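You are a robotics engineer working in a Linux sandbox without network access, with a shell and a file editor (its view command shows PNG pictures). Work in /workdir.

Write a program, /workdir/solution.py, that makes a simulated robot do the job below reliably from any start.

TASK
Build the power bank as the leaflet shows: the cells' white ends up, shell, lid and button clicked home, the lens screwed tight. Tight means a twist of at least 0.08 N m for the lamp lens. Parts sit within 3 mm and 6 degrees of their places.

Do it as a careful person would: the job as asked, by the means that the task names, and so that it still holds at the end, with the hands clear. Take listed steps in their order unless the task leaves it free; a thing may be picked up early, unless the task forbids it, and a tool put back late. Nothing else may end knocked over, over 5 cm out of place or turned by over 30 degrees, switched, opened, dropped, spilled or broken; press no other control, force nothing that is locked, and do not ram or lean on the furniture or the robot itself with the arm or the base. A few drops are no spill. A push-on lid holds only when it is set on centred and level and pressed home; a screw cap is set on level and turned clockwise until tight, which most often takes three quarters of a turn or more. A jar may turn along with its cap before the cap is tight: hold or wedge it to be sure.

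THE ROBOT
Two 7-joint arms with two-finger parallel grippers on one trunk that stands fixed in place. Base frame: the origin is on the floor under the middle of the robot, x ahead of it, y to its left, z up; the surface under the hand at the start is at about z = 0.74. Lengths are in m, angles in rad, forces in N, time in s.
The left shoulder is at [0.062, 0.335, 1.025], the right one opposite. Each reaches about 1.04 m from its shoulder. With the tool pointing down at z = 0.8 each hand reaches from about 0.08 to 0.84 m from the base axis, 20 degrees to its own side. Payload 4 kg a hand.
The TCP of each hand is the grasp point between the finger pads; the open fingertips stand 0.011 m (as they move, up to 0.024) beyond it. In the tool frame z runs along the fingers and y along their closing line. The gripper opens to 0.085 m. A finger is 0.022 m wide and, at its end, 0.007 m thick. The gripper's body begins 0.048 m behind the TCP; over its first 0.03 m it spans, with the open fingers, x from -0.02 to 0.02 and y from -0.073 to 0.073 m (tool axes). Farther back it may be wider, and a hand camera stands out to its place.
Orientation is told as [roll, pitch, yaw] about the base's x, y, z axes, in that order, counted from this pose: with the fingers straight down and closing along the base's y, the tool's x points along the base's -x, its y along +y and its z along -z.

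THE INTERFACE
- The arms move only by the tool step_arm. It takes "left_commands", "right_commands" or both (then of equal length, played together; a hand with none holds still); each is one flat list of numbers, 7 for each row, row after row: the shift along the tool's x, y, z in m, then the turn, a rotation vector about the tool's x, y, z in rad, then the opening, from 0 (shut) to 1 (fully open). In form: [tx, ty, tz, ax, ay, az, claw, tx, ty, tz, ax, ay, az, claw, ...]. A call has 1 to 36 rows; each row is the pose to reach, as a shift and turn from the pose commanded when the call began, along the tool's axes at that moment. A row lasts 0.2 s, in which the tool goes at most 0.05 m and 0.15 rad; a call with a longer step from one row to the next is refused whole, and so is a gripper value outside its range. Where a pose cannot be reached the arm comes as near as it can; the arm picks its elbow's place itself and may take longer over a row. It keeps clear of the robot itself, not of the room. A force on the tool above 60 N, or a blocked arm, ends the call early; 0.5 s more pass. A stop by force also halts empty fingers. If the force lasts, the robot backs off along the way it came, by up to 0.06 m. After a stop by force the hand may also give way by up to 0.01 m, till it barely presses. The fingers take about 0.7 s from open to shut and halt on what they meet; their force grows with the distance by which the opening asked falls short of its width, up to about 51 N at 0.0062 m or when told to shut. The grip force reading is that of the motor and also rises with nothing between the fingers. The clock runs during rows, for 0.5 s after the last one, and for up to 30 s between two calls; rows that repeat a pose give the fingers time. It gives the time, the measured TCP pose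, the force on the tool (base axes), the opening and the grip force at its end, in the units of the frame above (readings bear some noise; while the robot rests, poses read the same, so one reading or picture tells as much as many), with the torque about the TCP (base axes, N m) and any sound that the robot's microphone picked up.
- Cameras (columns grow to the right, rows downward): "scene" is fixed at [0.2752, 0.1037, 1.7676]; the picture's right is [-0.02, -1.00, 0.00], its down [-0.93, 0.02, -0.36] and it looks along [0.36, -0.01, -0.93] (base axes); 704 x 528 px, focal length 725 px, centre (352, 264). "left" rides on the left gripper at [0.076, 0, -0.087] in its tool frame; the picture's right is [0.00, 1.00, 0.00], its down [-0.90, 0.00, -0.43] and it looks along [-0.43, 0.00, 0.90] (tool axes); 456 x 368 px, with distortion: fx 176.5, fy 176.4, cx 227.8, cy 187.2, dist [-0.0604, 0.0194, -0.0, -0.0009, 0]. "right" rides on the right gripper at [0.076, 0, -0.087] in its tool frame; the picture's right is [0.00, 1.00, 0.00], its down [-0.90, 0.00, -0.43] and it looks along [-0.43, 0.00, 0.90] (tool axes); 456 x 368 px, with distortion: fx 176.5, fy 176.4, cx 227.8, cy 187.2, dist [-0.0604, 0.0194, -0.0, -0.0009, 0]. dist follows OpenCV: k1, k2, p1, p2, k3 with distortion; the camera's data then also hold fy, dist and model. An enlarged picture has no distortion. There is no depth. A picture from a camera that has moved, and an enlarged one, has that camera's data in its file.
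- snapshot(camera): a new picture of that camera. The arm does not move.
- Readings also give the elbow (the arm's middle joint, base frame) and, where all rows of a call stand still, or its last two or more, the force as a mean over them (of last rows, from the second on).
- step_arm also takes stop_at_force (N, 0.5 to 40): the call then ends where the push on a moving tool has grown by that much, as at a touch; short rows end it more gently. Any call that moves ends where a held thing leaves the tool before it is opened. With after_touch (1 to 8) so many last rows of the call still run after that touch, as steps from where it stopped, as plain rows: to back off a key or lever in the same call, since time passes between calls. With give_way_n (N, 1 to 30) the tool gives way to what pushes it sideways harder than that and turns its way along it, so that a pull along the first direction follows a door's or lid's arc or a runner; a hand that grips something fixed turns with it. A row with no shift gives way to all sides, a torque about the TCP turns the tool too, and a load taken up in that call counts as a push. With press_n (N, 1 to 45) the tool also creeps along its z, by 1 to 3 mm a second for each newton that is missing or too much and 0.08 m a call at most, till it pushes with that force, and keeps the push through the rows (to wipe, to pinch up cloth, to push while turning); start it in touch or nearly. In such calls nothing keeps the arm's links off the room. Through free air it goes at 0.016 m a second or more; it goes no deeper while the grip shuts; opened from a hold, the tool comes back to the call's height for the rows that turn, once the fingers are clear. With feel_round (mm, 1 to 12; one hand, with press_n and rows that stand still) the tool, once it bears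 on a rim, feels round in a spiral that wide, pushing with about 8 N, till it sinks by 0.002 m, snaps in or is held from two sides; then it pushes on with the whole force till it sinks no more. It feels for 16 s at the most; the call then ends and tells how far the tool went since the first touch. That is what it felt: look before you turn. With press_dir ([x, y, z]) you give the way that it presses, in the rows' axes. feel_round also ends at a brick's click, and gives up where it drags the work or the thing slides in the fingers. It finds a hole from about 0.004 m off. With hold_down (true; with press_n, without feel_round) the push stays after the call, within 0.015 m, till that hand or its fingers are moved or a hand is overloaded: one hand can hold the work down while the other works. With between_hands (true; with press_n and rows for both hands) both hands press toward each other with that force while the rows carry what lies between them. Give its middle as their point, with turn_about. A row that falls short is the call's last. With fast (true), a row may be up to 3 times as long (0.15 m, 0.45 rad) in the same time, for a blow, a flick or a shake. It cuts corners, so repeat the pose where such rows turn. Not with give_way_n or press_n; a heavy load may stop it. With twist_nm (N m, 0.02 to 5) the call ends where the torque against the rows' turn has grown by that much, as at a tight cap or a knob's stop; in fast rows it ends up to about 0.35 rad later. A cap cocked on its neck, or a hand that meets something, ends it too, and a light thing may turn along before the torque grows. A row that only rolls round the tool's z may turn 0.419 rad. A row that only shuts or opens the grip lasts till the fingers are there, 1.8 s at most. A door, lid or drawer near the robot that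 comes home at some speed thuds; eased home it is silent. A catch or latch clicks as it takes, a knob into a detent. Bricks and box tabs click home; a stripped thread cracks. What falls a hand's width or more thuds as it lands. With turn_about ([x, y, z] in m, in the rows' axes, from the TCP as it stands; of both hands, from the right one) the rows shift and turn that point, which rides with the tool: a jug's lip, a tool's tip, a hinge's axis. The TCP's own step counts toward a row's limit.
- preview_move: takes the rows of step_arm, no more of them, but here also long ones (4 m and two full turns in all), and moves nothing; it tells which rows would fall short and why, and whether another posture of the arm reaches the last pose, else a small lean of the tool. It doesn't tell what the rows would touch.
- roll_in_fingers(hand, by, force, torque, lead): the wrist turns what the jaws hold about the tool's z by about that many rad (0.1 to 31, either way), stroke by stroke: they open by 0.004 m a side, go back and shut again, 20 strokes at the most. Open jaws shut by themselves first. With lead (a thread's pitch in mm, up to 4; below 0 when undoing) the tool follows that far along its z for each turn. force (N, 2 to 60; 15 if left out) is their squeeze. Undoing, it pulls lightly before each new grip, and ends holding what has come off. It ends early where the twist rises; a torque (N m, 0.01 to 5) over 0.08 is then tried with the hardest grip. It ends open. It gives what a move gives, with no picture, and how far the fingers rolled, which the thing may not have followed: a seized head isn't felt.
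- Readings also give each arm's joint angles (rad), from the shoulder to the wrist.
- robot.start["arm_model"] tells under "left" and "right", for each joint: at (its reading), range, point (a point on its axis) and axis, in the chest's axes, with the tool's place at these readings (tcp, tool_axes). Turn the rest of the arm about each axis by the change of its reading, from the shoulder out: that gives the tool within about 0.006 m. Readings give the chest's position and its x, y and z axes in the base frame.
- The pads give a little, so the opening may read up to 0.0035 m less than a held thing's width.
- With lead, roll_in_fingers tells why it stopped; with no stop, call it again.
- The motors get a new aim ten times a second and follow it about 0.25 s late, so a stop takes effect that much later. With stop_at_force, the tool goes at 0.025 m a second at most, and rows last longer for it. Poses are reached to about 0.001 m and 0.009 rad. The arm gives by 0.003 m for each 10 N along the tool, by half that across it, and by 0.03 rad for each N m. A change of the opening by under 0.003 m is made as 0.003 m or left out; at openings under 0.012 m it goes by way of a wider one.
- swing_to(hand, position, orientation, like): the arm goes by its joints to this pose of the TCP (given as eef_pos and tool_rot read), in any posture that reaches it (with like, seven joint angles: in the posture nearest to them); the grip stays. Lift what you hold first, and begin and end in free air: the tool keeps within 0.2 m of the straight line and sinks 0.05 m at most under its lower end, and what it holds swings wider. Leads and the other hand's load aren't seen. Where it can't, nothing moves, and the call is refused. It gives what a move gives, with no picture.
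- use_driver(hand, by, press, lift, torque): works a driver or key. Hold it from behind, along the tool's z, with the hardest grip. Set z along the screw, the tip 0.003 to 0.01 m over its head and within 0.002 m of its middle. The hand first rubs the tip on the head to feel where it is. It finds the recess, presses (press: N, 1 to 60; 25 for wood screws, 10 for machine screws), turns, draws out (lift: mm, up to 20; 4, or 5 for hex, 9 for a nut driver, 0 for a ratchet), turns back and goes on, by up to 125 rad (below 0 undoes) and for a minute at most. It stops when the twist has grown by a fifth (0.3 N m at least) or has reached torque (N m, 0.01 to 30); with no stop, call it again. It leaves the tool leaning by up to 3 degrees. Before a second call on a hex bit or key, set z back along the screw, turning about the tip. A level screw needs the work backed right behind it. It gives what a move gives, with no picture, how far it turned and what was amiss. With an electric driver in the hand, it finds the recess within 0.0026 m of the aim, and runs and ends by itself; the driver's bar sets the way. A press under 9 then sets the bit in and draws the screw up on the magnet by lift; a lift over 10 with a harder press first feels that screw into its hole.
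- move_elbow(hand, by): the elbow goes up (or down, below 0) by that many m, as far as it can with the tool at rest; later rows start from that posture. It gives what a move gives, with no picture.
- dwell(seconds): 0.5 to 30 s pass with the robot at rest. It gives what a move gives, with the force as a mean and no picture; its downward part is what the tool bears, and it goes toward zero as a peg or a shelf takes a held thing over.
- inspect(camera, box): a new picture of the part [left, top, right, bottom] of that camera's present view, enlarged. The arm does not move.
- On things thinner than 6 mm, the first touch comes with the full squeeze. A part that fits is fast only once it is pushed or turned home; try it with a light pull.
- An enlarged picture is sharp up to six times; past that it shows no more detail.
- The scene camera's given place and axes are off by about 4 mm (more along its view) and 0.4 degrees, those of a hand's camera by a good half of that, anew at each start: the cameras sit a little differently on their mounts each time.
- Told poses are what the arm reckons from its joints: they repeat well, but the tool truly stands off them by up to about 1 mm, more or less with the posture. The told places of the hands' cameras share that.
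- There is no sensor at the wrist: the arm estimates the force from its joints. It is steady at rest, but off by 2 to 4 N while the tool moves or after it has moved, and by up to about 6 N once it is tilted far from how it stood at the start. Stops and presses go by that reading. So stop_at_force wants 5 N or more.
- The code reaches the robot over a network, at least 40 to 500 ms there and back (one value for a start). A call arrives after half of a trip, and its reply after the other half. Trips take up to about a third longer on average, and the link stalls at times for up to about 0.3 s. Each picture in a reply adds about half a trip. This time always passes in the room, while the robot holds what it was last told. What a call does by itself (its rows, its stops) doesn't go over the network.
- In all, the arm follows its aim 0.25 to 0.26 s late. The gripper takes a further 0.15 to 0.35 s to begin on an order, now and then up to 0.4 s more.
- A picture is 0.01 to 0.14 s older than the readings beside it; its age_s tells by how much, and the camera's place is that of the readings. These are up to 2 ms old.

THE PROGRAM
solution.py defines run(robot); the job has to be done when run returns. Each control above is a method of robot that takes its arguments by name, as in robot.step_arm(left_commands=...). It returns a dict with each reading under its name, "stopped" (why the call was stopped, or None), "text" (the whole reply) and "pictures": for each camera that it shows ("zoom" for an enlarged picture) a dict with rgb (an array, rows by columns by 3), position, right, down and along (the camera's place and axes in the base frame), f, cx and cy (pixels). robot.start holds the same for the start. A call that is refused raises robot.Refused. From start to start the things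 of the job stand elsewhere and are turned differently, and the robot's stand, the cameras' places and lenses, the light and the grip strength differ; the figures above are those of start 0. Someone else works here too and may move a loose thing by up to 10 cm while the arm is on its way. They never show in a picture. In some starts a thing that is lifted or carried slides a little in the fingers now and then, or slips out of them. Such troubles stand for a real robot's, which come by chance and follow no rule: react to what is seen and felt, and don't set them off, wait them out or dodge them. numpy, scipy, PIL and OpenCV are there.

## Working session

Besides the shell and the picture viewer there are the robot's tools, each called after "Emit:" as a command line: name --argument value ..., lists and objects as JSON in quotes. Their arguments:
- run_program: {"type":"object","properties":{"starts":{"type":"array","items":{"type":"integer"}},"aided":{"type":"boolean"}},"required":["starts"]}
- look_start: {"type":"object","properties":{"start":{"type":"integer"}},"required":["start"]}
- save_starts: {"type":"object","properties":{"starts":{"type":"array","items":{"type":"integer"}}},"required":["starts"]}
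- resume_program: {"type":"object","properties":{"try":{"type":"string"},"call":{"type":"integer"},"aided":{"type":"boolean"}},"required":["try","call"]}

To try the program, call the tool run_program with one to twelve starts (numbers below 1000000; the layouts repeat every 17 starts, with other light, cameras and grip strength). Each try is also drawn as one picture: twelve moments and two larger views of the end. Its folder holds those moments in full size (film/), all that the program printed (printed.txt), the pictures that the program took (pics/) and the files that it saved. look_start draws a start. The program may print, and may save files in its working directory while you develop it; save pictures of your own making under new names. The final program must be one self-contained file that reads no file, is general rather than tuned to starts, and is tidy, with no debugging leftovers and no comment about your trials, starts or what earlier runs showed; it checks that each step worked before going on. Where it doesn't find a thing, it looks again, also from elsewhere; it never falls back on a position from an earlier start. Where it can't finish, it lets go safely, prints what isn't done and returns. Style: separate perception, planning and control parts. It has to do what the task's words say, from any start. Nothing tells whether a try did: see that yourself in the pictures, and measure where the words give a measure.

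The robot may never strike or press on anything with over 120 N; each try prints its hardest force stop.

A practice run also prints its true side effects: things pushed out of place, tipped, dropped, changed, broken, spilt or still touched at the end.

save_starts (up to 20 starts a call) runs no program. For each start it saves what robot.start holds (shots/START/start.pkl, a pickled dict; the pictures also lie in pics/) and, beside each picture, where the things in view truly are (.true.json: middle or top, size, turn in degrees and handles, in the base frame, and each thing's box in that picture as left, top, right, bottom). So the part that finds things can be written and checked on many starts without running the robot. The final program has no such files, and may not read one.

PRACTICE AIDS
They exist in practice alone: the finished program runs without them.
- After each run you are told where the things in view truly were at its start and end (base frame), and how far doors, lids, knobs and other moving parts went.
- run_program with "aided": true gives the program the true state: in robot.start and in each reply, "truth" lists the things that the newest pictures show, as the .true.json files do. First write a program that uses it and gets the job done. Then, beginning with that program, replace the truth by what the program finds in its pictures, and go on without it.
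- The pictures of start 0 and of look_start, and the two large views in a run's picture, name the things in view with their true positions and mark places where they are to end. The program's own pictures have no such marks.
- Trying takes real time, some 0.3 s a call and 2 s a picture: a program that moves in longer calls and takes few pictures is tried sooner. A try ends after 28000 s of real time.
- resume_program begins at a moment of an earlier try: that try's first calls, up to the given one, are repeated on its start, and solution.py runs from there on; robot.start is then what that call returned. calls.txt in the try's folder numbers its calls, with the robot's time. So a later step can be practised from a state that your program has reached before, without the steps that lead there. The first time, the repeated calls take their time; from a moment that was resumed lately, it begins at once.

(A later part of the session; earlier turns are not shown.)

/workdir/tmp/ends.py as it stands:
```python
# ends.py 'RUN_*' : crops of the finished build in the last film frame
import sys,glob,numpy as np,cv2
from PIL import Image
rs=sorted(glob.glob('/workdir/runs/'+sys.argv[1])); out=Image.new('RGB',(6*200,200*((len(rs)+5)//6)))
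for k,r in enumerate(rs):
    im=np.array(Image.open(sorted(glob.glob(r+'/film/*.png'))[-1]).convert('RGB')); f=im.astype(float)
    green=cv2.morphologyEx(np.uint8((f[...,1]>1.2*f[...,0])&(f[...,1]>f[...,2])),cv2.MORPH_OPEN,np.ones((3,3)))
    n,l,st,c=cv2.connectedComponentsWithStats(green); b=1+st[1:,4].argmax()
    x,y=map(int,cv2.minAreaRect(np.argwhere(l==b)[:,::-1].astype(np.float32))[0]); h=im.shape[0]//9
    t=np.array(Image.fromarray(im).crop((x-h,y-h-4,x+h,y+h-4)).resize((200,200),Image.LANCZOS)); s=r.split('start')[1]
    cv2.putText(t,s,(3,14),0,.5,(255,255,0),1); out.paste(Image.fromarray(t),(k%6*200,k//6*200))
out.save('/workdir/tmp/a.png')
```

Emit:
run_program --starts '[184,185,186,187,188,189,190,191,192,193,194,199]'

```text
start 184: the program ran to its end; ended at 1027 s after 454 calls; force stops 0; side effects: none; picture: runs/050_start184/film.png
truly, at the start (base frame, m): lithium cell middle [0.552, -0.006, 0.778], turned -75.0 degrees; lithium cell middle [0.527, 0.423, 0.778], turned 75.0 degrees; lithium cell middle [0.592, 0.279, 0.778], turned 23.0 degrees; lithium cell middle [0.769, 0.194, 0.778], turned -159.0 degrees; lithium cell middle [0.71, 0.212, 0.778], turned 3.0 degrees; lithium cell middle [0.683, 0.447, 0.778], turned 127.0 degrees; contact cover middle [0.702, 0.301, 0.755], turned 154.0 degrees; charging board middle [0.735, -0.03, 0.759], turned -90.0 degrees; power bank shell middle [0.645, 0.009, 0.774], turned 40.0 degrees; power bank lid middle [0.653, -0.203, 0.756], turned -170.0 degrees; power button middle [0.511, -0.176, 0.753], turned 51.0 degrees; lamp lens middle [0.781, -0.152, 0.755], turned 78.0 degrees; cell holder middle [0.645, 0.13, 0.756], turned -90.0 degrees; green work mat middle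 [0.66, 0.13, 0.747], turned -90.0 degrees
truly, at the end (base frame, m): lithium cell middle [0.634, 0.13, 0.783], turned -43.0 degrees; lithium cell middle [0.657, 0.105, 0.783], turned -31.0 degrees; lithium cell middle [0.657, 0.13, 0.783], turned 20.0 degrees; lithium cell middle [0.634, 0.106, 0.783], turned -70.0 degrees; lithium cell middle [0.658, 0.154, 0.783], turned -72.0 degrees; contact cover middle [0.646, 0.13, 0.818], turned 89.0 degrees; charging board middle [0.646, 0.129, 0.825], turned -91.0 degrees; power bank shell middle [0.646, 0.13, 0.795], turned -90.0 degrees; power bank lid middle [0.646, 0.13, 0.838], turned -90.0 degrees; power button middle [0.645, 0.103, 0.844], turned 89.0 degrees; lamp lens middle [0.646, 0.153, 0.852], turned 80.0 degrees; white plug middle [0.427, 0.719, 0.751], turned -90.0 degrees; mini computer middle [0.542, 0.747, 0.774], turned -90.0 degrees; white lead middle [0.333, 0.765, 0.749]

start 185: the program ran to its end; ended at 959 s after 414 calls; force stops 0; side effects: none; picture: runs/050_start185/film.png
truly, at the start (base frame, m): lithium cell middle [0.537, 0.335, 0.778], turned 72.0 degrees; lithium cell middle [0.49, 0.164, 0.778], turned -136.0 degrees; lithium cell middle [0.491, 0.093, 0.778], turned 50.0 degrees; lithium cell middle [0.686, -0.029, 0.778], turned -48.0 degrees; lithium cell middle [0.638, 0.101, 0.778], turned -133.0 degrees; lithium cell middle [0.738, 0.278, 0.778], turned 12.0 degrees; contact cover middle [0.677, 0.245, 0.755], turned 76.0 degrees; charging board middle [0.685, -0.13, 0.759], turned -90.0 degrees; power bank shell middle [0.576, -0.147, 0.774], turned -140.0 degrees; power bank lid middle [0.697, -0.309, 0.755], turned 154.0 degrees; power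 button middle [0.469, -0.193, 0.753], turned -161.0 degrees; lamp lens middle [0.584, -0.266, 0.755], turned -24.0 degrees; cell holder middle [0.595, 0.03, 0.756], turned -90.0 degrees; green work mat middle [0.61, 0.03, 0.747], turned -90.0 degrees; white plug middle [0.377, 0.619, 0.751], turned -90.0 degrees; mini computer middle [0.492, 0.647, 0.774], turned -90.0 degrees
truly, at the end (base frame, m): lithium cell middle [0.607, 0.054, 0.783], turned -18.0 degrees; lithium cell middle [0.608, 0.031, 0.783], turned -162.0 degrees; lithium cell middle [0.584, 0.006, 0.783], turned 54.0 degrees; lithium cell middle [0.607, 0.007, 0.783], turned 14.0 degrees; lithium cell middle [0.584, 0.055, 0.783], turned -163.0 degrees; lithium cell middle [0.584, 0.03, 0.783], turned 24.0 degrees; contact cover middle [0.596, 0.03, 0.818], turned -90.0 degrees; charging board middle [0.596, 0.03, 0.825], turned -90.0 degrees; power bank shell middle [0.596, 0.031, 0.795], turned -90.0 degrees; power bank lid middle [0.596, 0.031, 0.838], turned -90.0 degrees; power button middle [0.596, 0.004, 0.844], turned 180.0 degrees; lamp lens middle [0.596, 0.054, 0.852], turned -14.0 degrees; mini computer middle [0.492, 0.647, 0.774], turned -90.0 degrees; white plug middle [0.377, 0.619, 0.751], turned -90.0 degrees; white plug middle [0.377, 0.711, 0.751], turned -90.0 degrees; white lead middle [0.283, 0.665, 0.749]
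cell: stopped in row 5 (right hand): the held thing left the tool; the commanded pose is now the measured one
shell: stopped in row 7 (right hand): the held thing left the tool; the commanded pose is now the measured one
lid: stopped in row 9 (right hand): the held thing left the tool; the commanded pose is now the measured one

start 186: the program ran to its end; ended at 915 s after 439 calls; force stops 0; side effects: none; picture: runs/050_start186/film.png
truly, at the start (base frame, m): lithium cell middle [0.532, 0.084, 0.778], turned -149.0 degrees; lithium cell middle [0.515, 0.357, 0.778], turned -29.0 degrees; lithium cell middle [0.503, 0.302, 0.778], turned -84.0 degrees; lithium cell middle [0.676, 0.027, 0.778], turned -48.0 degrees; lithium cell middle [0.717, 0.076, 0.778], turned 125.0 degrees; lithium cell middle [0.715, 0.264, 0.778], turned -146.0 degrees; contact cover middle [0.654, 0.246, 0.755], turned -109.0 degrees; charging board middle [0.685, -0.13, 0.759], turned -90.0 degrees; power bank shell middle [0.582, -0.126, 0.774], turned -67.0 degrees; power bank lid middle [0.693, -0.278, 0.756], turned 42.0 degrees; power button middle [0.475, -0.257, 0.753], turned 164.0 degrees; lamp lens middle [0.502, -0.098, 0.755], turned 29.0 degrees; cell holder middle [0.595, 0.03, 0.756], turned -90.0 degrees; green work mat middle [0.61, 0.03, 0.747], turned -90.0 degrees; power bank leaflet middle [0.871, 0.046, 0.873], turned -90.0 degrees
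truly, at the end (base frame, m): lithium cell middle [0.607, 0.006, 0.783], turned 151.0 degrees; lithium cell middle [0.584, 0.03, 0.783], turned -29.0 degrees; lithium cell middle [0.584, 0.006, 0.783], turned -37.0 degrees; lithium cell middle [0.607, 0.031, 0.783], turned -49.0 degrees; lithium cell middle [0.607, 0.054, 0.783], turned 36.0 degrees; lithium cell middle [0.584, 0.054, 0.783], turned 38.0 degrees; contact cover middle [0.595, 0.03, 0.818], turned 90.0 degrees; charging board middle [0.595, 0.03, 0.825], turned -89.0 degrees; power bank shell middle [0.596, 0.03, 0.795], turned -90.0 degrees; power bank lid middle [0.596, 0.03, 0.838], turned -90.0 degrees; power button middle [0.596, 0.003, 0.844], turned -180.0 degrees; lamp lens middle [0.595, 0.053, 0.852], turned 46.0 degrees; mini computer middle [0.492, 0.647, 0.774], turned -90.0 degrees; white plug middle [0.377, 0.619, 0.751], turned -90.0 degrees; white lead middle [0.284, 0.665, 0.749]
cell: stopped in row 5 (left hand): the held thing left the tool; the commanded pose is now the measured one

start 187: the program ran to its end; ended at 1034 s after 464 calls; force stops 0; side effects: none; picture: runs/050_start187/film.png
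truly, at the start (base frame, m): lithium cell middle [0.587, 0.458, 0.778], turned -87.0 degrees; lithium cell middle [0.518, -0.009, 0.778], turned -137.0 degrees; lithium cell middle [0.522, 0.434, 0.778], turned 77.0 degrees; lithium cell middle [0.616, 0.251, 0.778], turned -112.0 degrees; lithium cell middle [0.742, 0.118, 0.778], turned -96.0 degrees; lithium cell middle [0.694, 0.437, 0.778], turned 158.0 degrees; contact cover middle [0.74, 0.315, 0.755], turned -104.0 degrees; charging board middle [0.735, -0.03, 0.759], turned -90.0 degrees; power bank shell middle [0.615, -0.035, 0.783], turned -94.0 degrees; power bank lid middle [0.758, -0.204, 0.756], turned 164.0 degrees; power button middle [0.523, -0.179, 0.753], turned -148.0 degrees; lamp lens middle [0.644, -0.192, 0.755], turned -164.0 degrees; cell holder middle [0.645, 0.13, 0.756], turned -90.0 degrees; green work mat middle [0.66, 0.13, 0.747], turned -90.0 degrees; white plug middle [0.427, 0.719, 0.751], turned -90.0 degrees; mini computer middle [0.542, 0.747, 0.774], turned -90.0 degrees
truly, at the end (base frame, m): lithium cell middle [0.658, 0.154, 0.783], turned 169.0 degrees; lithium cell middle [0.634, 0.129, 0.783], turned -94.0 degrees; lithium cell middle [0.657, 0.106, 0.783], turned -79.0 degrees; lithium cell middle [0.657, 0.129, 0.783], turned -112.0 degrees; lithium cell middle [0.634, 0.105, 0.783], turned -8.0 degrees; lithium cell middle [0.635, 0.154, 0.783], turned 101.0 degrees; contact cover middle [0.645, 0.13, 0.818], turned 90.0 degrees; charging board middle [0.645, 0.13, 0.825], turned -90.0 degrees; power bank shell middle [0.646, 0.13, 0.795], turned -90.0 degrees; power bank lid middle [0.646, 0.13, 0.838], turned -90.0 degrees; power button middle [0.645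, 0.103, 0.844], turned -91.0 degrees; lamp lens middle [0.646, 0.153, 0.852], turned 176.0 degrees; white plug middle [0.427, 0.719, 0.751], turned -90.0 degrees; mini computer middle [0.542, 0.747, 0.774], turned -90.0 degrees; white lead middle [0.333, 0.765, 0.749]; white plug middle [0.427, 0.811, 0.751], turned -90.0 degrees
cell: stopped in row 15 (left hand): the held thing left the tool; the commanded pose is now the measured one

start 188: the program ran to its end; ended at 1058 s after 448 calls; force stops 0; side effects: none; picture: runs/050_start188/film.png
truly, at the start (base frame, m): lithium cell middle [0.606, 0.177, 0.778], turned 77.0 degrees; lithium cell middle [0.587, 0.121, 0.778], turned 165.0 degrees; lithium cell middle [0.5, 0.356, 0.772], turned 136.0 degrees; lithium cell middle [0.731, 0.006, 0.778], turned -134.0 degrees; lithium cell middle [0.747, 0.095, 0.778], turned 179.0 degrees; lithium cell middle [0.695, 0.339, 0.778], turned 107.0 degrees; contact cover middle [0.769, 0.199, 0.755], turned 44.0 degrees; charging board middle [0.735, -0.08, 0.759], turned -90.0 degrees; power bank shell middle [0.615, -0.085, 0.783], turned -94.0 degrees; power bank lid middle [0.744, -0.215, 0.756], turned 168.0 degrees; power button middle [0.532, -0.259, 0.747], turned 67.0 degrees; lamp lens middle [0.553, 0.064, 0.755], turned -152.0 degrees; cell holder middle [0.645, 0.08, 0.756], turned -90.0 degrees; green work mat middle [0.66, 0.08, 0.747], turned -90.0 degrees
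truly, at the end (base frame, m): lithium cell middle [0.657, 0.056, 0.783], turned 1.0 degrees; lithium cell middle [0.635, 0.08, 0.783], turned 180.0 degrees; lithium cell middle [0.658, 0.079, 0.783], turned 106.0 degrees; lithium cell middle [0.658, 0.103, 0.783], turned 104.0 degrees; lithium cell middle [0.635, 0.103, 0.783], turned 61.0 degrees; contact cover middle [0.646, 0.08, 0.818], turned -90.0 degrees; charging board middle [0.646, 0.08, 0.825], turned -90.0 degrees; power bank shell middle [0.646, 0.08, 0.795], turned -90.0 degrees; power bank lid middle [0.646, 0.08, 0.838], turned -90.0 degrees; power button middle [0.646, 0.053, 0.844], turned 180.0 degrees; lamp lens middle [0.646, 0.103, 0.852], turned -149.0 degrees; mini computer middle [0.542, 0.697, 0.774], turned -90.0 degrees

start 189: the program ran to its end; ended at 1245 s after 507 calls; force stops 0; side effects: none; picture: runs/050_start189/film.png
truly, at the start (base frame, m): lithium cell middle [0.428, 0.212, 0.749], turned -91.0 degrees; lithium cell middle [0.51, -0.149, 0.778], turned 161.0 degrees; lithium cell middle [0.484, 0.054, 0.778], turned 152.0 degrees; lithium cell middle [0.75, 0.042, 0.778], turned 120.0 degrees; lithium cell middle [0.621, 0.121, 0.778], turned -26.0 degrees; lithium cell middle [0.632, 0.228, 0.778], turned -99.0 degrees; contact cover middle [0.707, -0.049, 0.755], turned -39.0 degrees; charging board middle [0.685, -0.23, 0.759], turned -90.0 degrees; power bank shell middle [0.611, -0.283, 0.774], turned 96.0 degrees; power bank lid middle [0.629, -0.403, 0.756], turned -37.0 degrees; power button middle [0.48, -0.301, 0.753], turned 157.0 degrees; lamp lens middle [0.531, -0.078, 0.755], turned 40.0 degrees; cell holder middle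 [0.595, -0.07, 0.756], turned -90.0 degrees; green work mat middle [0.61, -0.07, 0.747], turned -90.0 degrees; power bank leaflet middle [0.877, -0.14, 0.873], turned -90.0 degrees
truly, at the end (base frame, m): lithium cell middle [0.584, -0.093, 0.783], turned 67.0 degrees; lithium cell middle [0.607, -0.069, 0.783], turned 162.0 degrees; lithium cell middle [0.584, -0.069, 0.783], turned 109.0 degrees; lithium cell middle [0.607, -0.045, 0.783], turned 49.0 degrees; lithium cell middle [0.607, -0.093, 0.783], turned 18.0 degrees; lithium cell middle [0.585, -0.045, 0.783], turned -137.0 degrees; contact cover middle [0.596, -0.069, 0.818], turned 90.0 degrees; charging board middle [0.596, -0.069, 0.825], turned -90.0 degrees; power bank shell middle [0.596, -0.069, 0.795], turned 90.0 degrees; power bank lid middle [0.596, -0.069, 0.838], turned -90.0 degrees; power button middle [0.596, -0.096, 0.844], turned 180.0 degrees; lamp lens middle [0.596, -0.046, 0.852], turned 71.0 degrees; mini computer middle [0.492, 0.547, 0.774], turned -90.0 degrees; white plug middle [0.377, 0.519, 0.751], turned -90.0 degrees; white plug middle [0.377, 0.611, 0.751], turned -90.0 degrees; white lead middle [0.283, 0.565, 0.749]

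start 190: the program ran to its end; ended at 992 s after 448 calls; force stops 0; side effects: none; picture: runs/050_start190/film.png
truly, at the start (base frame, m): lithium cell middle [0.463, 0.356, 0.778], turned -162.0 degrees; lithium cell middle [0.53, 0.448, 0.778], turned -130.0 degrees; lithium cell middle [0.532, 0.191, 0.778], turned -20.0 degrees; lithium cell middle [0.706, 0.095, 0.778], turned -45.0 degrees; lithium cell middle [0.667, 0.251, 0.778], turned 96.0 degrees; lithium cell middle [0.706, 0.383, 0.778], turned 11.0 degrees; contact cover middle [0.732, 0.274, 0.755], turned 83.0 degrees; charging board middle [0.685, -0.03, 0.759], turned -90.0 degrees; power bank shell middle [0.565, -0.08, 0.774], turned 135.0 degrees; power bank lid middle [0.719, -0.167, 0.756], turned -166.0 degrees; power button middle [0.45, -0.139, 0.749], turned -113.0 degrees; lamp lens middle [0.606, -0.212, 0.752], turned 45.0 degrees; cell holder middle [0.595, 0.13, 0.756], turned -90.0 degrees; green work mat middle [0.61, 0.13, 0.747], turned -90.0 degrees
truly, at the end (base frame, m): lithium cell middle [0.607, 0.107, 0.783], turned 108.0 degrees; lithium cell middle [0.585, 0.106, 0.783], turned -101.0 degrees; lithium cell middle [0.584, 0.154, 0.783], turned -50.0 degrees; lithium cell middle [0.585, 0.131, 0.783], turned -28.0 degrees; lithium cell middle [0.608, 0.131, 0.783], turned 85.0 degrees; lithium cell middle [0.608, 0.154, 0.783], turned -81.0 degrees; contact cover middle [0.596, 0.13, 0.818], turned 90.0 degrees; charging board middle [0.596, 0.131, 0.825], turned -90.0 degrees; power bank shell middle [0.596, 0.13, 0.795], turned -90.0 degrees; power bank lid middle [0.596, 0.13, 0.838], turned -90.0 degrees; power button middle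 [0.596, 0.103, 0.844], turned 180.0 degrees; lamp lens middle [0.596, 0.153, 0.852], turned 12.0 degrees; mini computer middle [0.492, 0.747, 0.774], turned -90.0 degrees; white plug middle [0.377, 0.719, 0.751], turned -90.0 degrees; white lead middle [0.284, 0.765, 0.749]; white plug middle [0.377, 0.811, 0.751], turned -90.0 degrees

start 191: the program ran to its end; ended at 995 s after 434 calls; force stops 0; side effects: none; picture: runs/050_start191/film.png
truly, at the start (base frame, m): lithium cell middle [0.546, -0.153, 0.778], turned 162.0 degrees; lithium cell middle [0.576, 0.231, 0.778], turned 134.0 degrees; lithium cell middle [0.576, 0.016, 0.778], turned -45.0 degrees; lithium cell middle [0.719, -0.105, 0.778], turned 100.0 degrees; lithium cell middle [0.684, 0.09, 0.778], turned 14.0 degrees; lithium cell middle [0.666, 0.266, 0.778], turned 144.0 degrees; contact cover middle [0.753, 0.06, 0.755], turned 167.0 degrees; charging board middle [0.735, -0.18, 0.759], turned -90.0 degrees; power bank shell middle [0.624, -0.134, 0.774], turned -82.0 degrees; power bank lid middle [0.731, -0.346, 0.756], turned -118.0 degrees; power button middle [0.542, -0.366, 0.747], turned -167.0 degrees; lamp lens middle [0.582, -0.317, 0.755], turned 116.0 degrees; cell holder middle [0.645, -0.02, 0.756], turned -90.0 degrees; green work mat middle [0.66, -0.02, 0.747], turned -90.0 degrees
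truly, at the end (base frame, m): lithium cell middle [0.657, -0.02, 0.783], turned 164.0 degrees; lithium cell middle [0.657, 0.004, 0.783], turned 58.0 degrees; lithium cell middle [0.634, 0.004, 0.783], turned -60.0 degrees; lithium cell middle [0.634, -0.02, 0.783], turned 39.0 degrees; lithium cell middle [0.635, -0.043, 0.783], turned -171.0 degrees; contact cover middle [0.646, -0.02, 0.818], turned -89.0 degrees; charging board middle [0.646, -0.02, 0.825], turned -89.0 degrees; power bank shell middle [0.646, -0.019, 0.795], turned 90.0 degrees; power bank lid middle [0.646, -0.019, 0.838], turned -90.0 degrees; power button middle [0.646, -0.046, 0.844], turned -180.0 degrees; lamp lens middle [0.645, 0.004, 0.852], turned 113.0 degrees; white plug middle [0.427, 0.569, 0.751], turned -90.0 degrees; mini computer middle [0.542, 0.597, 0.774], turned -90.0 degrees; white lead middle [0.333, 0.615, 0.749]; brown work mat middle [0.43, 0.825, 0.747], turned -90.0 degrees
lens: the fingers did not get hold of the lens

start 192: the program ran to its end; ended at 910 s after 451 calls; force stops 0; side effects: none; picture: runs/050_start192/film.png
truly, at the start (base frame, m): lithium cell middle [0.502, 0.219, 0.778], turned 95.0 degrees; lithium cell middle [0.428, 0.482, 0.749], turned 83.0 degrees; lithium cell middle [0.47, 0.344, 0.778], turned -174.0 degrees; lithium cell middle [0.752, -0.026, 0.778], turned -47.0 degrees; lithium cell middle [0.632, 0.039, 0.778], turned 99.0 degrees; lithium cell middle [0.716, 0.386, 0.778], turned 79.0 degrees; contact cover middle [0.718, 0.159, 0.755], turned 121.0 degrees; charging board middle [0.685, -0.03, 0.759], turned -90.0 degrees; power bank shell middle [0.565, -0.035, 0.783], turned -94.0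 degrees; power bank lid middle [0.74, -0.173, 0.756], turned -172.0 degrees; power button middle [0.507, -0.106, 0.753], turned 71.0 degrees; lamp lens middle [0.496, 0.076, 0.755], turned 90.0 degrees; cell holder middle [0.595, 0.13, 0.756], turned -90.0 degrees; green work mat middle [0.61, 0.13, 0.747], turned -90.0 degrees
truly, at the end (base frame, m): lithium cell middle [0.607, 0.153, 0.783], turned 20.0 degrees; lithium cell middle [0.584, 0.154, 0.783], turned 29.0 degrees; lithium cell middle [0.584, 0.13, 0.783], turned -174.0 degrees; lithium cell middle [0.583, 0.106, 0.783], turned 28.0 degrees; lithium cell middle [0.607, 0.13, 0.783], turned 113.0 degrees; lithium cell middle [0.607, 0.105, 0.783], turned -12.0 degrees; contact cover middle [0.595, 0.13, 0.818], turned 89.0 degrees; charging board middle [0.596, 0.13, 0.825], turned -91.0 degrees; power bank shell middle [0.595, 0.13, 0.795], turned -91.0 degrees; power bank lid middle [0.595, 0.13, 0.838], turned -91.0 degrees; power button middle [0.595, 0.103, 0.844], turned 89.0 degrees; lamp lens middle [0.595, 0.153, 0.852], turned 89.0 degrees; mini computer middle [0.492, 0.747, 0.774], turned -90.0 degrees; white plug middle [0.377, 0.719, 0.751], turned -90.0 degrees; white lead middle [0.284, 0.765, 0.749]
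cell: stopped in row 8 (left hand): the held thing left the tool; the commanded pose is now the measured one

start 193: the program ran to its end; ended at 1094 s after 505 calls; force stops 0; side effects: none; picture: runs/050_start193/film.png
truly, at the start (base frame, m): lithium cell middle [0.547, -0.056, 0.778], turned 27.0 degrees; lithium cell middle [0.562, 0.448, 0.749], turned 4.0 degrees; lithium cell middle [0.527, 0.248, 0.778], turned 72.0 degrees; lithium cell middle [0.712, 0.001, 0.778], turned 148.0 degrees; lithium cell middle [0.673, 0.237, 0.778], turned 149.0 degrees; lithium cell middle [0.626, 0.349, 0.778], turned -25.0 degrees; contact cover middle [0.753, 0.27, 0.755], turned 99.0 degrees; charging board middle [0.735, -0.08, 0.759], turned -90.0 degrees; power bank shell middle [0.635, -0.044, 0.774], turned -157.0 degrees; power bank lid middle [0.79, -0.257, 0.755], turned 160.0 degrees; power button middle [0.529, -0.205, 0.753], turned 35.0 degrees; lamp lens middle [0.679, -0.226, 0.755], turned 148.0 degrees; cell holder middle [0.645, 0.08, 0.756], turned -90.0 degrees; green work mat middle [0.66, 0.08, 0.747], turned -90.0 degrees
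truly, at the end (base frame, m): lithium cell middle [0.634, 0.079, 0.783], turned 70.0 degrees; lithium cell middle [0.634, 0.103, 0.783], turned -101.0 degrees; lithium cell middle [0.658, 0.055, 0.783], turned -9.0 degrees; lithium cell middle [0.635, 0.055, 0.783], turned -124.0 degrees; lithium cell middle [0.657, 0.079, 0.783], turned 133.0 degrees; lithium cell middle [0.657, 0.103, 0.783], turned -121.0 degrees; contact cover middle [0.646, 0.079, 0.818], turned 90.0 degrees; charging board middle [0.646, 0.078, 0.825], turned -90.0 degrees; power bank shell middle [0.646, 0.079, 0.795], turned 90.0 degrees; power bank lid middle [0.646, 0.079, 0.838], turned -90.0 degrees; power button middle [0.646, 0.052, 0.844], turned 90.0 degrees; lamp lens middle [0.646, 0.102, 0.852], turned -179.0 degrees; white plug middle [0.427, 0.669, 0.751], turned -90.0 degrees; mini computer middle [0.542, 0.697, 0.774], turned -90.0 degrees; white lead middle [0.334, 0.715, 0.749]

start 194: the program ran to its end; ended at 1076 s after 459 calls; force stops 0; side effects: none; picture: runs/050_start194/film.png
truly, at the start (base frame, m): lithium cell middle [0.558, 0.18, 0.778], turned -74.0 degrees; lithium cell middle [0.516, 0.259, 0.778], turned 58.0 degrees; lithium cell middle [0.561, 0.07, 0.778], turned 37.0 degrees; lithium cell middle [0.71, 0.027, 0.778], turned 155.0 degrees; lithium cell middle [0.681, 0.145, 0.778], turned -104.0 degrees; lithium cell middle [0.709, 0.219, 0.778], turned 55.0 degrees; contact cover middle [0.784, 0.125, 0.755], turned -94.0 degrees; charging board middle [0.735, -0.18, 0.759], turned -90.0 degrees; power bank shell middle [0.619, -0.126, 0.774], turned 109.0 degrees; power bank lid middle [0.514, -0.178, 0.756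], turned 155.0 degrees; power button middle [0.47, -0.326, 0.747], turned 111.0 degrees; lamp lens middle [0.78, -0.316, 0.755], turned -166.0 degrees; cell holder middle [0.645, -0.02, 0.756], turned -90.0 degrees; green work mat middle [0.66, -0.02, 0.747], turned -90.0 degrees
truly, at the end (base frame, m): lithium cell middle [0.658, -0.043, 0.783], turned -32.0 degrees; lithium cell middle [0.634, -0.02, 0.783], turned 73.0 degrees; lithium cell middle [0.634, -0.043, 0.783], turned 38.0 degrees; lithium cell middle [0.657, -0.02, 0.783], turned -117.0 degrees; lithium cell middle [0.658, 0.004, 0.783], turned -19.0 degrees; contact cover middle [0.646, -0.019, 0.818], turned -90.0 degrees; charging board middle [0.647, -0.02, 0.825], turned -90.0 degrees; power bank shell middle [0.646, -0.019, 0.795], turned 90.0 degrees; power bank lid middle [0.646, -0.019, 0.838], turned -90.0 degrees; power button middle [0.646, -0.046, 0.844], turned 90.0 degrees; lamp lens middle [0.646, 0.004, 0.852], turned -110.0 degrees; white plug middle [0.427, 0.569, 0.751], turned -90.0 degrees; mini computer middle [0.542, 0.597, 0.774], turned -90.0 degrees; white plug middle [0.427, 0.661, 0.751], turned -90.0 degrees; white lead middle [0.333, 0.615, 0.749]; brown work mat middle [0.43, 0.825, 0.747], turned -90.0 degrees
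cell: stopped in row 4 (right hand): the held thing left the tool; the commanded pose is now the measured one

start 199: the program ran to its end; ended at 957 s after 452 calls; force stops 0; side effects: none; picture: runs/050_start199/film.png
truly, at the start (base frame, m): lithium cell middle [0.541, -0.002, 0.778], turned -18.0 degrees; lithium cell middle [0.541, 0.282, 0.778], turned -13.0 degrees; lithium cell middle [0.554, 0.063, 0.778], turned 146.0 degrees; lithium cell middle [0.747, 0.134, 0.778], turned -54.0 degrees; lithium cell middle [0.8, -0.013, 0.778], turned -123.0 degrees; lithium cell middle [0.624, 0.351, 0.778], turned 83.0 degrees; contact cover middle [0.706, 0.265, 0.755], turned -65.0 degrees; charging board middle [0.735, -0.08, 0.759], turned -90.0 degrees; power bank shell middle [0.616, -0.044, 0.774], turned 36.0 degrees; power bank lid middle [0.764, -0.251, 0.756], turned -84.0 degrees; power button middle [0.483, -0.128, 0.747], turned 59.0 degrees; lamp lens middle [0.498, -0.07, 0.752], turned -42.0 degrees; cell holder middle [0.645, 0.08, 0.756], turned -90.0 degrees; green work mat middle [0.66, 0.08, 0.747], turned -90.0 degrees
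truly, at the end (base frame, m): lithium cell middle [0.635, 0.079, 0.783], turned 10.0 degrees; lithium cell middle [0.657, 0.056, 0.783], turned -104.0 degrees; lithium cell middle [0.657, 0.079, 0.783], turned 144.0 degrees; lithium cell middle [0.657, 0.104, 0.783], turned -100.0 degrees; lithium cell middle [0.634, 0.055, 0.783], turned 125.0 degrees; contact cover middle [0.646, 0.079, 0.818], turned -90.0 degrees; charging board middle [0.646, 0.079, 0.825], turned -90.0 degrees; power bank shell middle [0.646, 0.08, 0.795], turned -90.0 degrees; power bank lid middle [0.646, 0.08, 0.838], turned -90.0 degrees; power button middle [0.646, 0.053, 0.844], turned 90.0 degrees; lamp lens middle [0.646, 0.103, 0.852], turned -53.0 degrees; white plug middle [0.427, 0.669, 0.751], turned -90.0 degrees; mini computer middle [0.542, 0.697, 0.774], turned -90.0 degrees; white lead middle [0.333, 0.715, 0.749]
```

```bash
cd /workdir; python3 tmp/inside.py '050_*' && cp tmp/a.png tmp/in050.png; python3 tmp/ends.py '050_*' && cp tmp/a.png tmp/end050.png; grep -c '!!' tmp/l1.txt tmp/l2.txt; grep -l "Stopped\|could not be parked" runs/049_*/printed.txt runs/050_*/printed.txt; echo slips $(grep -l "left the tool" runs/049_*/printed.txt runs/050_*/printed.txt | wc -l) $(cat runs/049_*/printed.txt runs/050_*/printed.txt | grep -c "left the tool"); echo missed $(grep -l "get hold" runs/049_*/printed.txt runs/050_*/printed.txt | wc -l) $(cat runs/049_*/printed.txt runs/050_*/printed.txt | grep -c "get hold"); echo any $(grep -l ":" runs/049_*/printed.txt runs/050_*/printed.txt | wc -l); cat tmp/pics.py; ls runs/049_start175/pics | sort -n | awk -F_ '$1>365 && $1<402' | tr '\n' ' '
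```

```text
tmp/l1.txt:0
tmp/l2.txt:0
slips 10 20
missed 9 11
any 15
# pics.py RUN from to [ncols] : montage of a plain run's own pictures
import sys,glob,os,numpy as np,cv2
from PIL import Image
run,a,b=sys.argv[1],int(sys.argv[2]),int(sys.argv[3]); nc=int(sys.argv[4]) if len(sys.argv)>4 else 6
fs=[f for f in sorted(glob.glob('/workdir/runs/%s/pics/*zoom.png'%run),key=lambda p:int(os.path.basename(p).split('_')[0])) if a<=int(os.path.basename(f).split('_')[0])<=b]
W,H=182,148; out=Image.new('RGB',(W*nc,H*((len(fs)+nc-1)//nc)))
for k,f in enumerate(fs):
    im=np.array(Image.open(f).convert('RGB').resize((W,H),Image.LANCZOS)); t=os.path.basename(f)[:-9]
    cv2.putText(im,t,(3,14),0,.5,(0,0,0),3); cv2.putText(im,t,(3,14),0,.5,(255,255,0),1); out.paste(Image.fromarray(im),(k%nc*W,k//nc*H))
out.save(sys.argv[5] if len(sys.argv)>5 else '/workdir/tmp/a.png'); print(len(fs))
369_zoom.json 369_zoom.png 372_zoom.json 372_zoom.png 373_zoom.json 373_zoom.png 380_zoom.json 380_zoom.png 381_zoom.json 381_zoom.png 390_zoom.json 390_zoom.png 393_zoom.json 393_zoom.png 394_zoom.json 394_zoom.png 401_zoom.json 401_zoom.png 
```

View /workdir/tmp/in050.png

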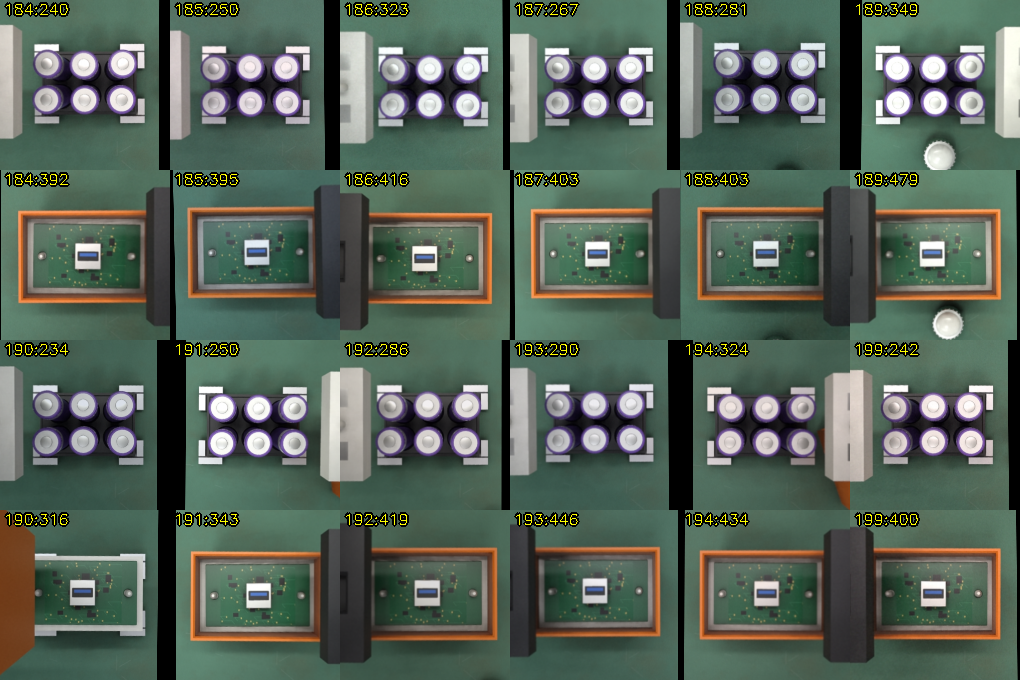

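View /workdir/tmp/end050.png

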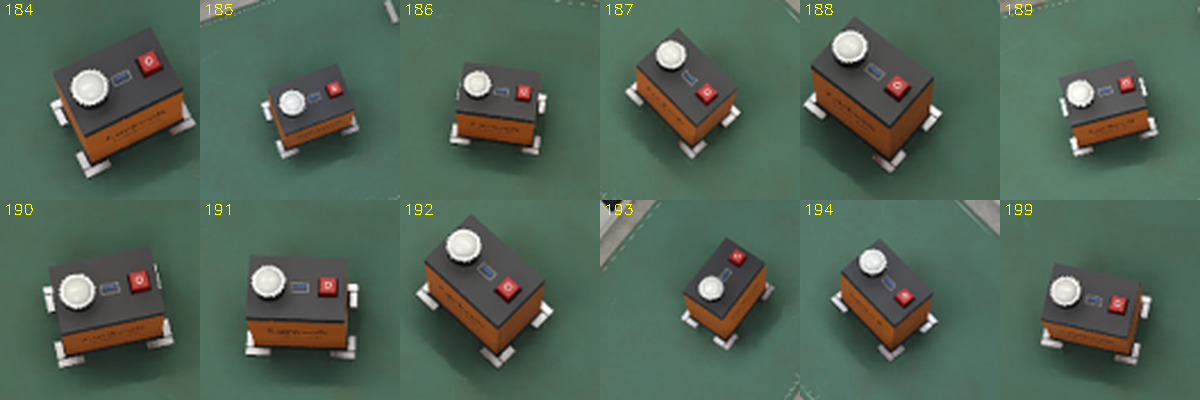

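```bash
cd /workdir; python3 tmp/pics.py 049_start175 360 401 6; cmp solution.py runs/050_start199/solution.py && echo "solution.py is the tested file"
```

```text
12
solution.py is the tested file
```

View /workdir/tmp/a.png

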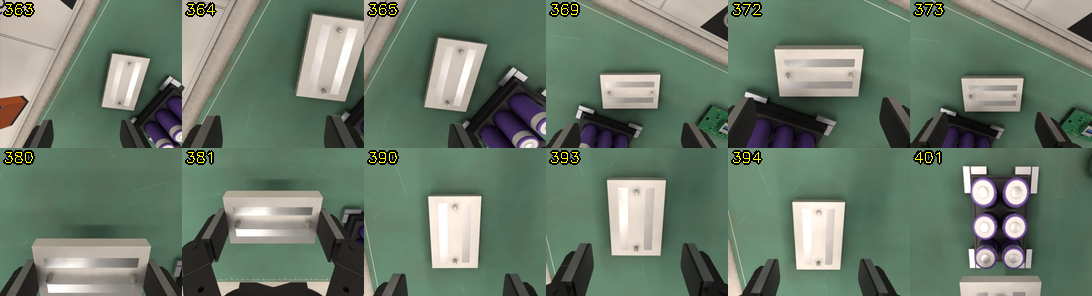

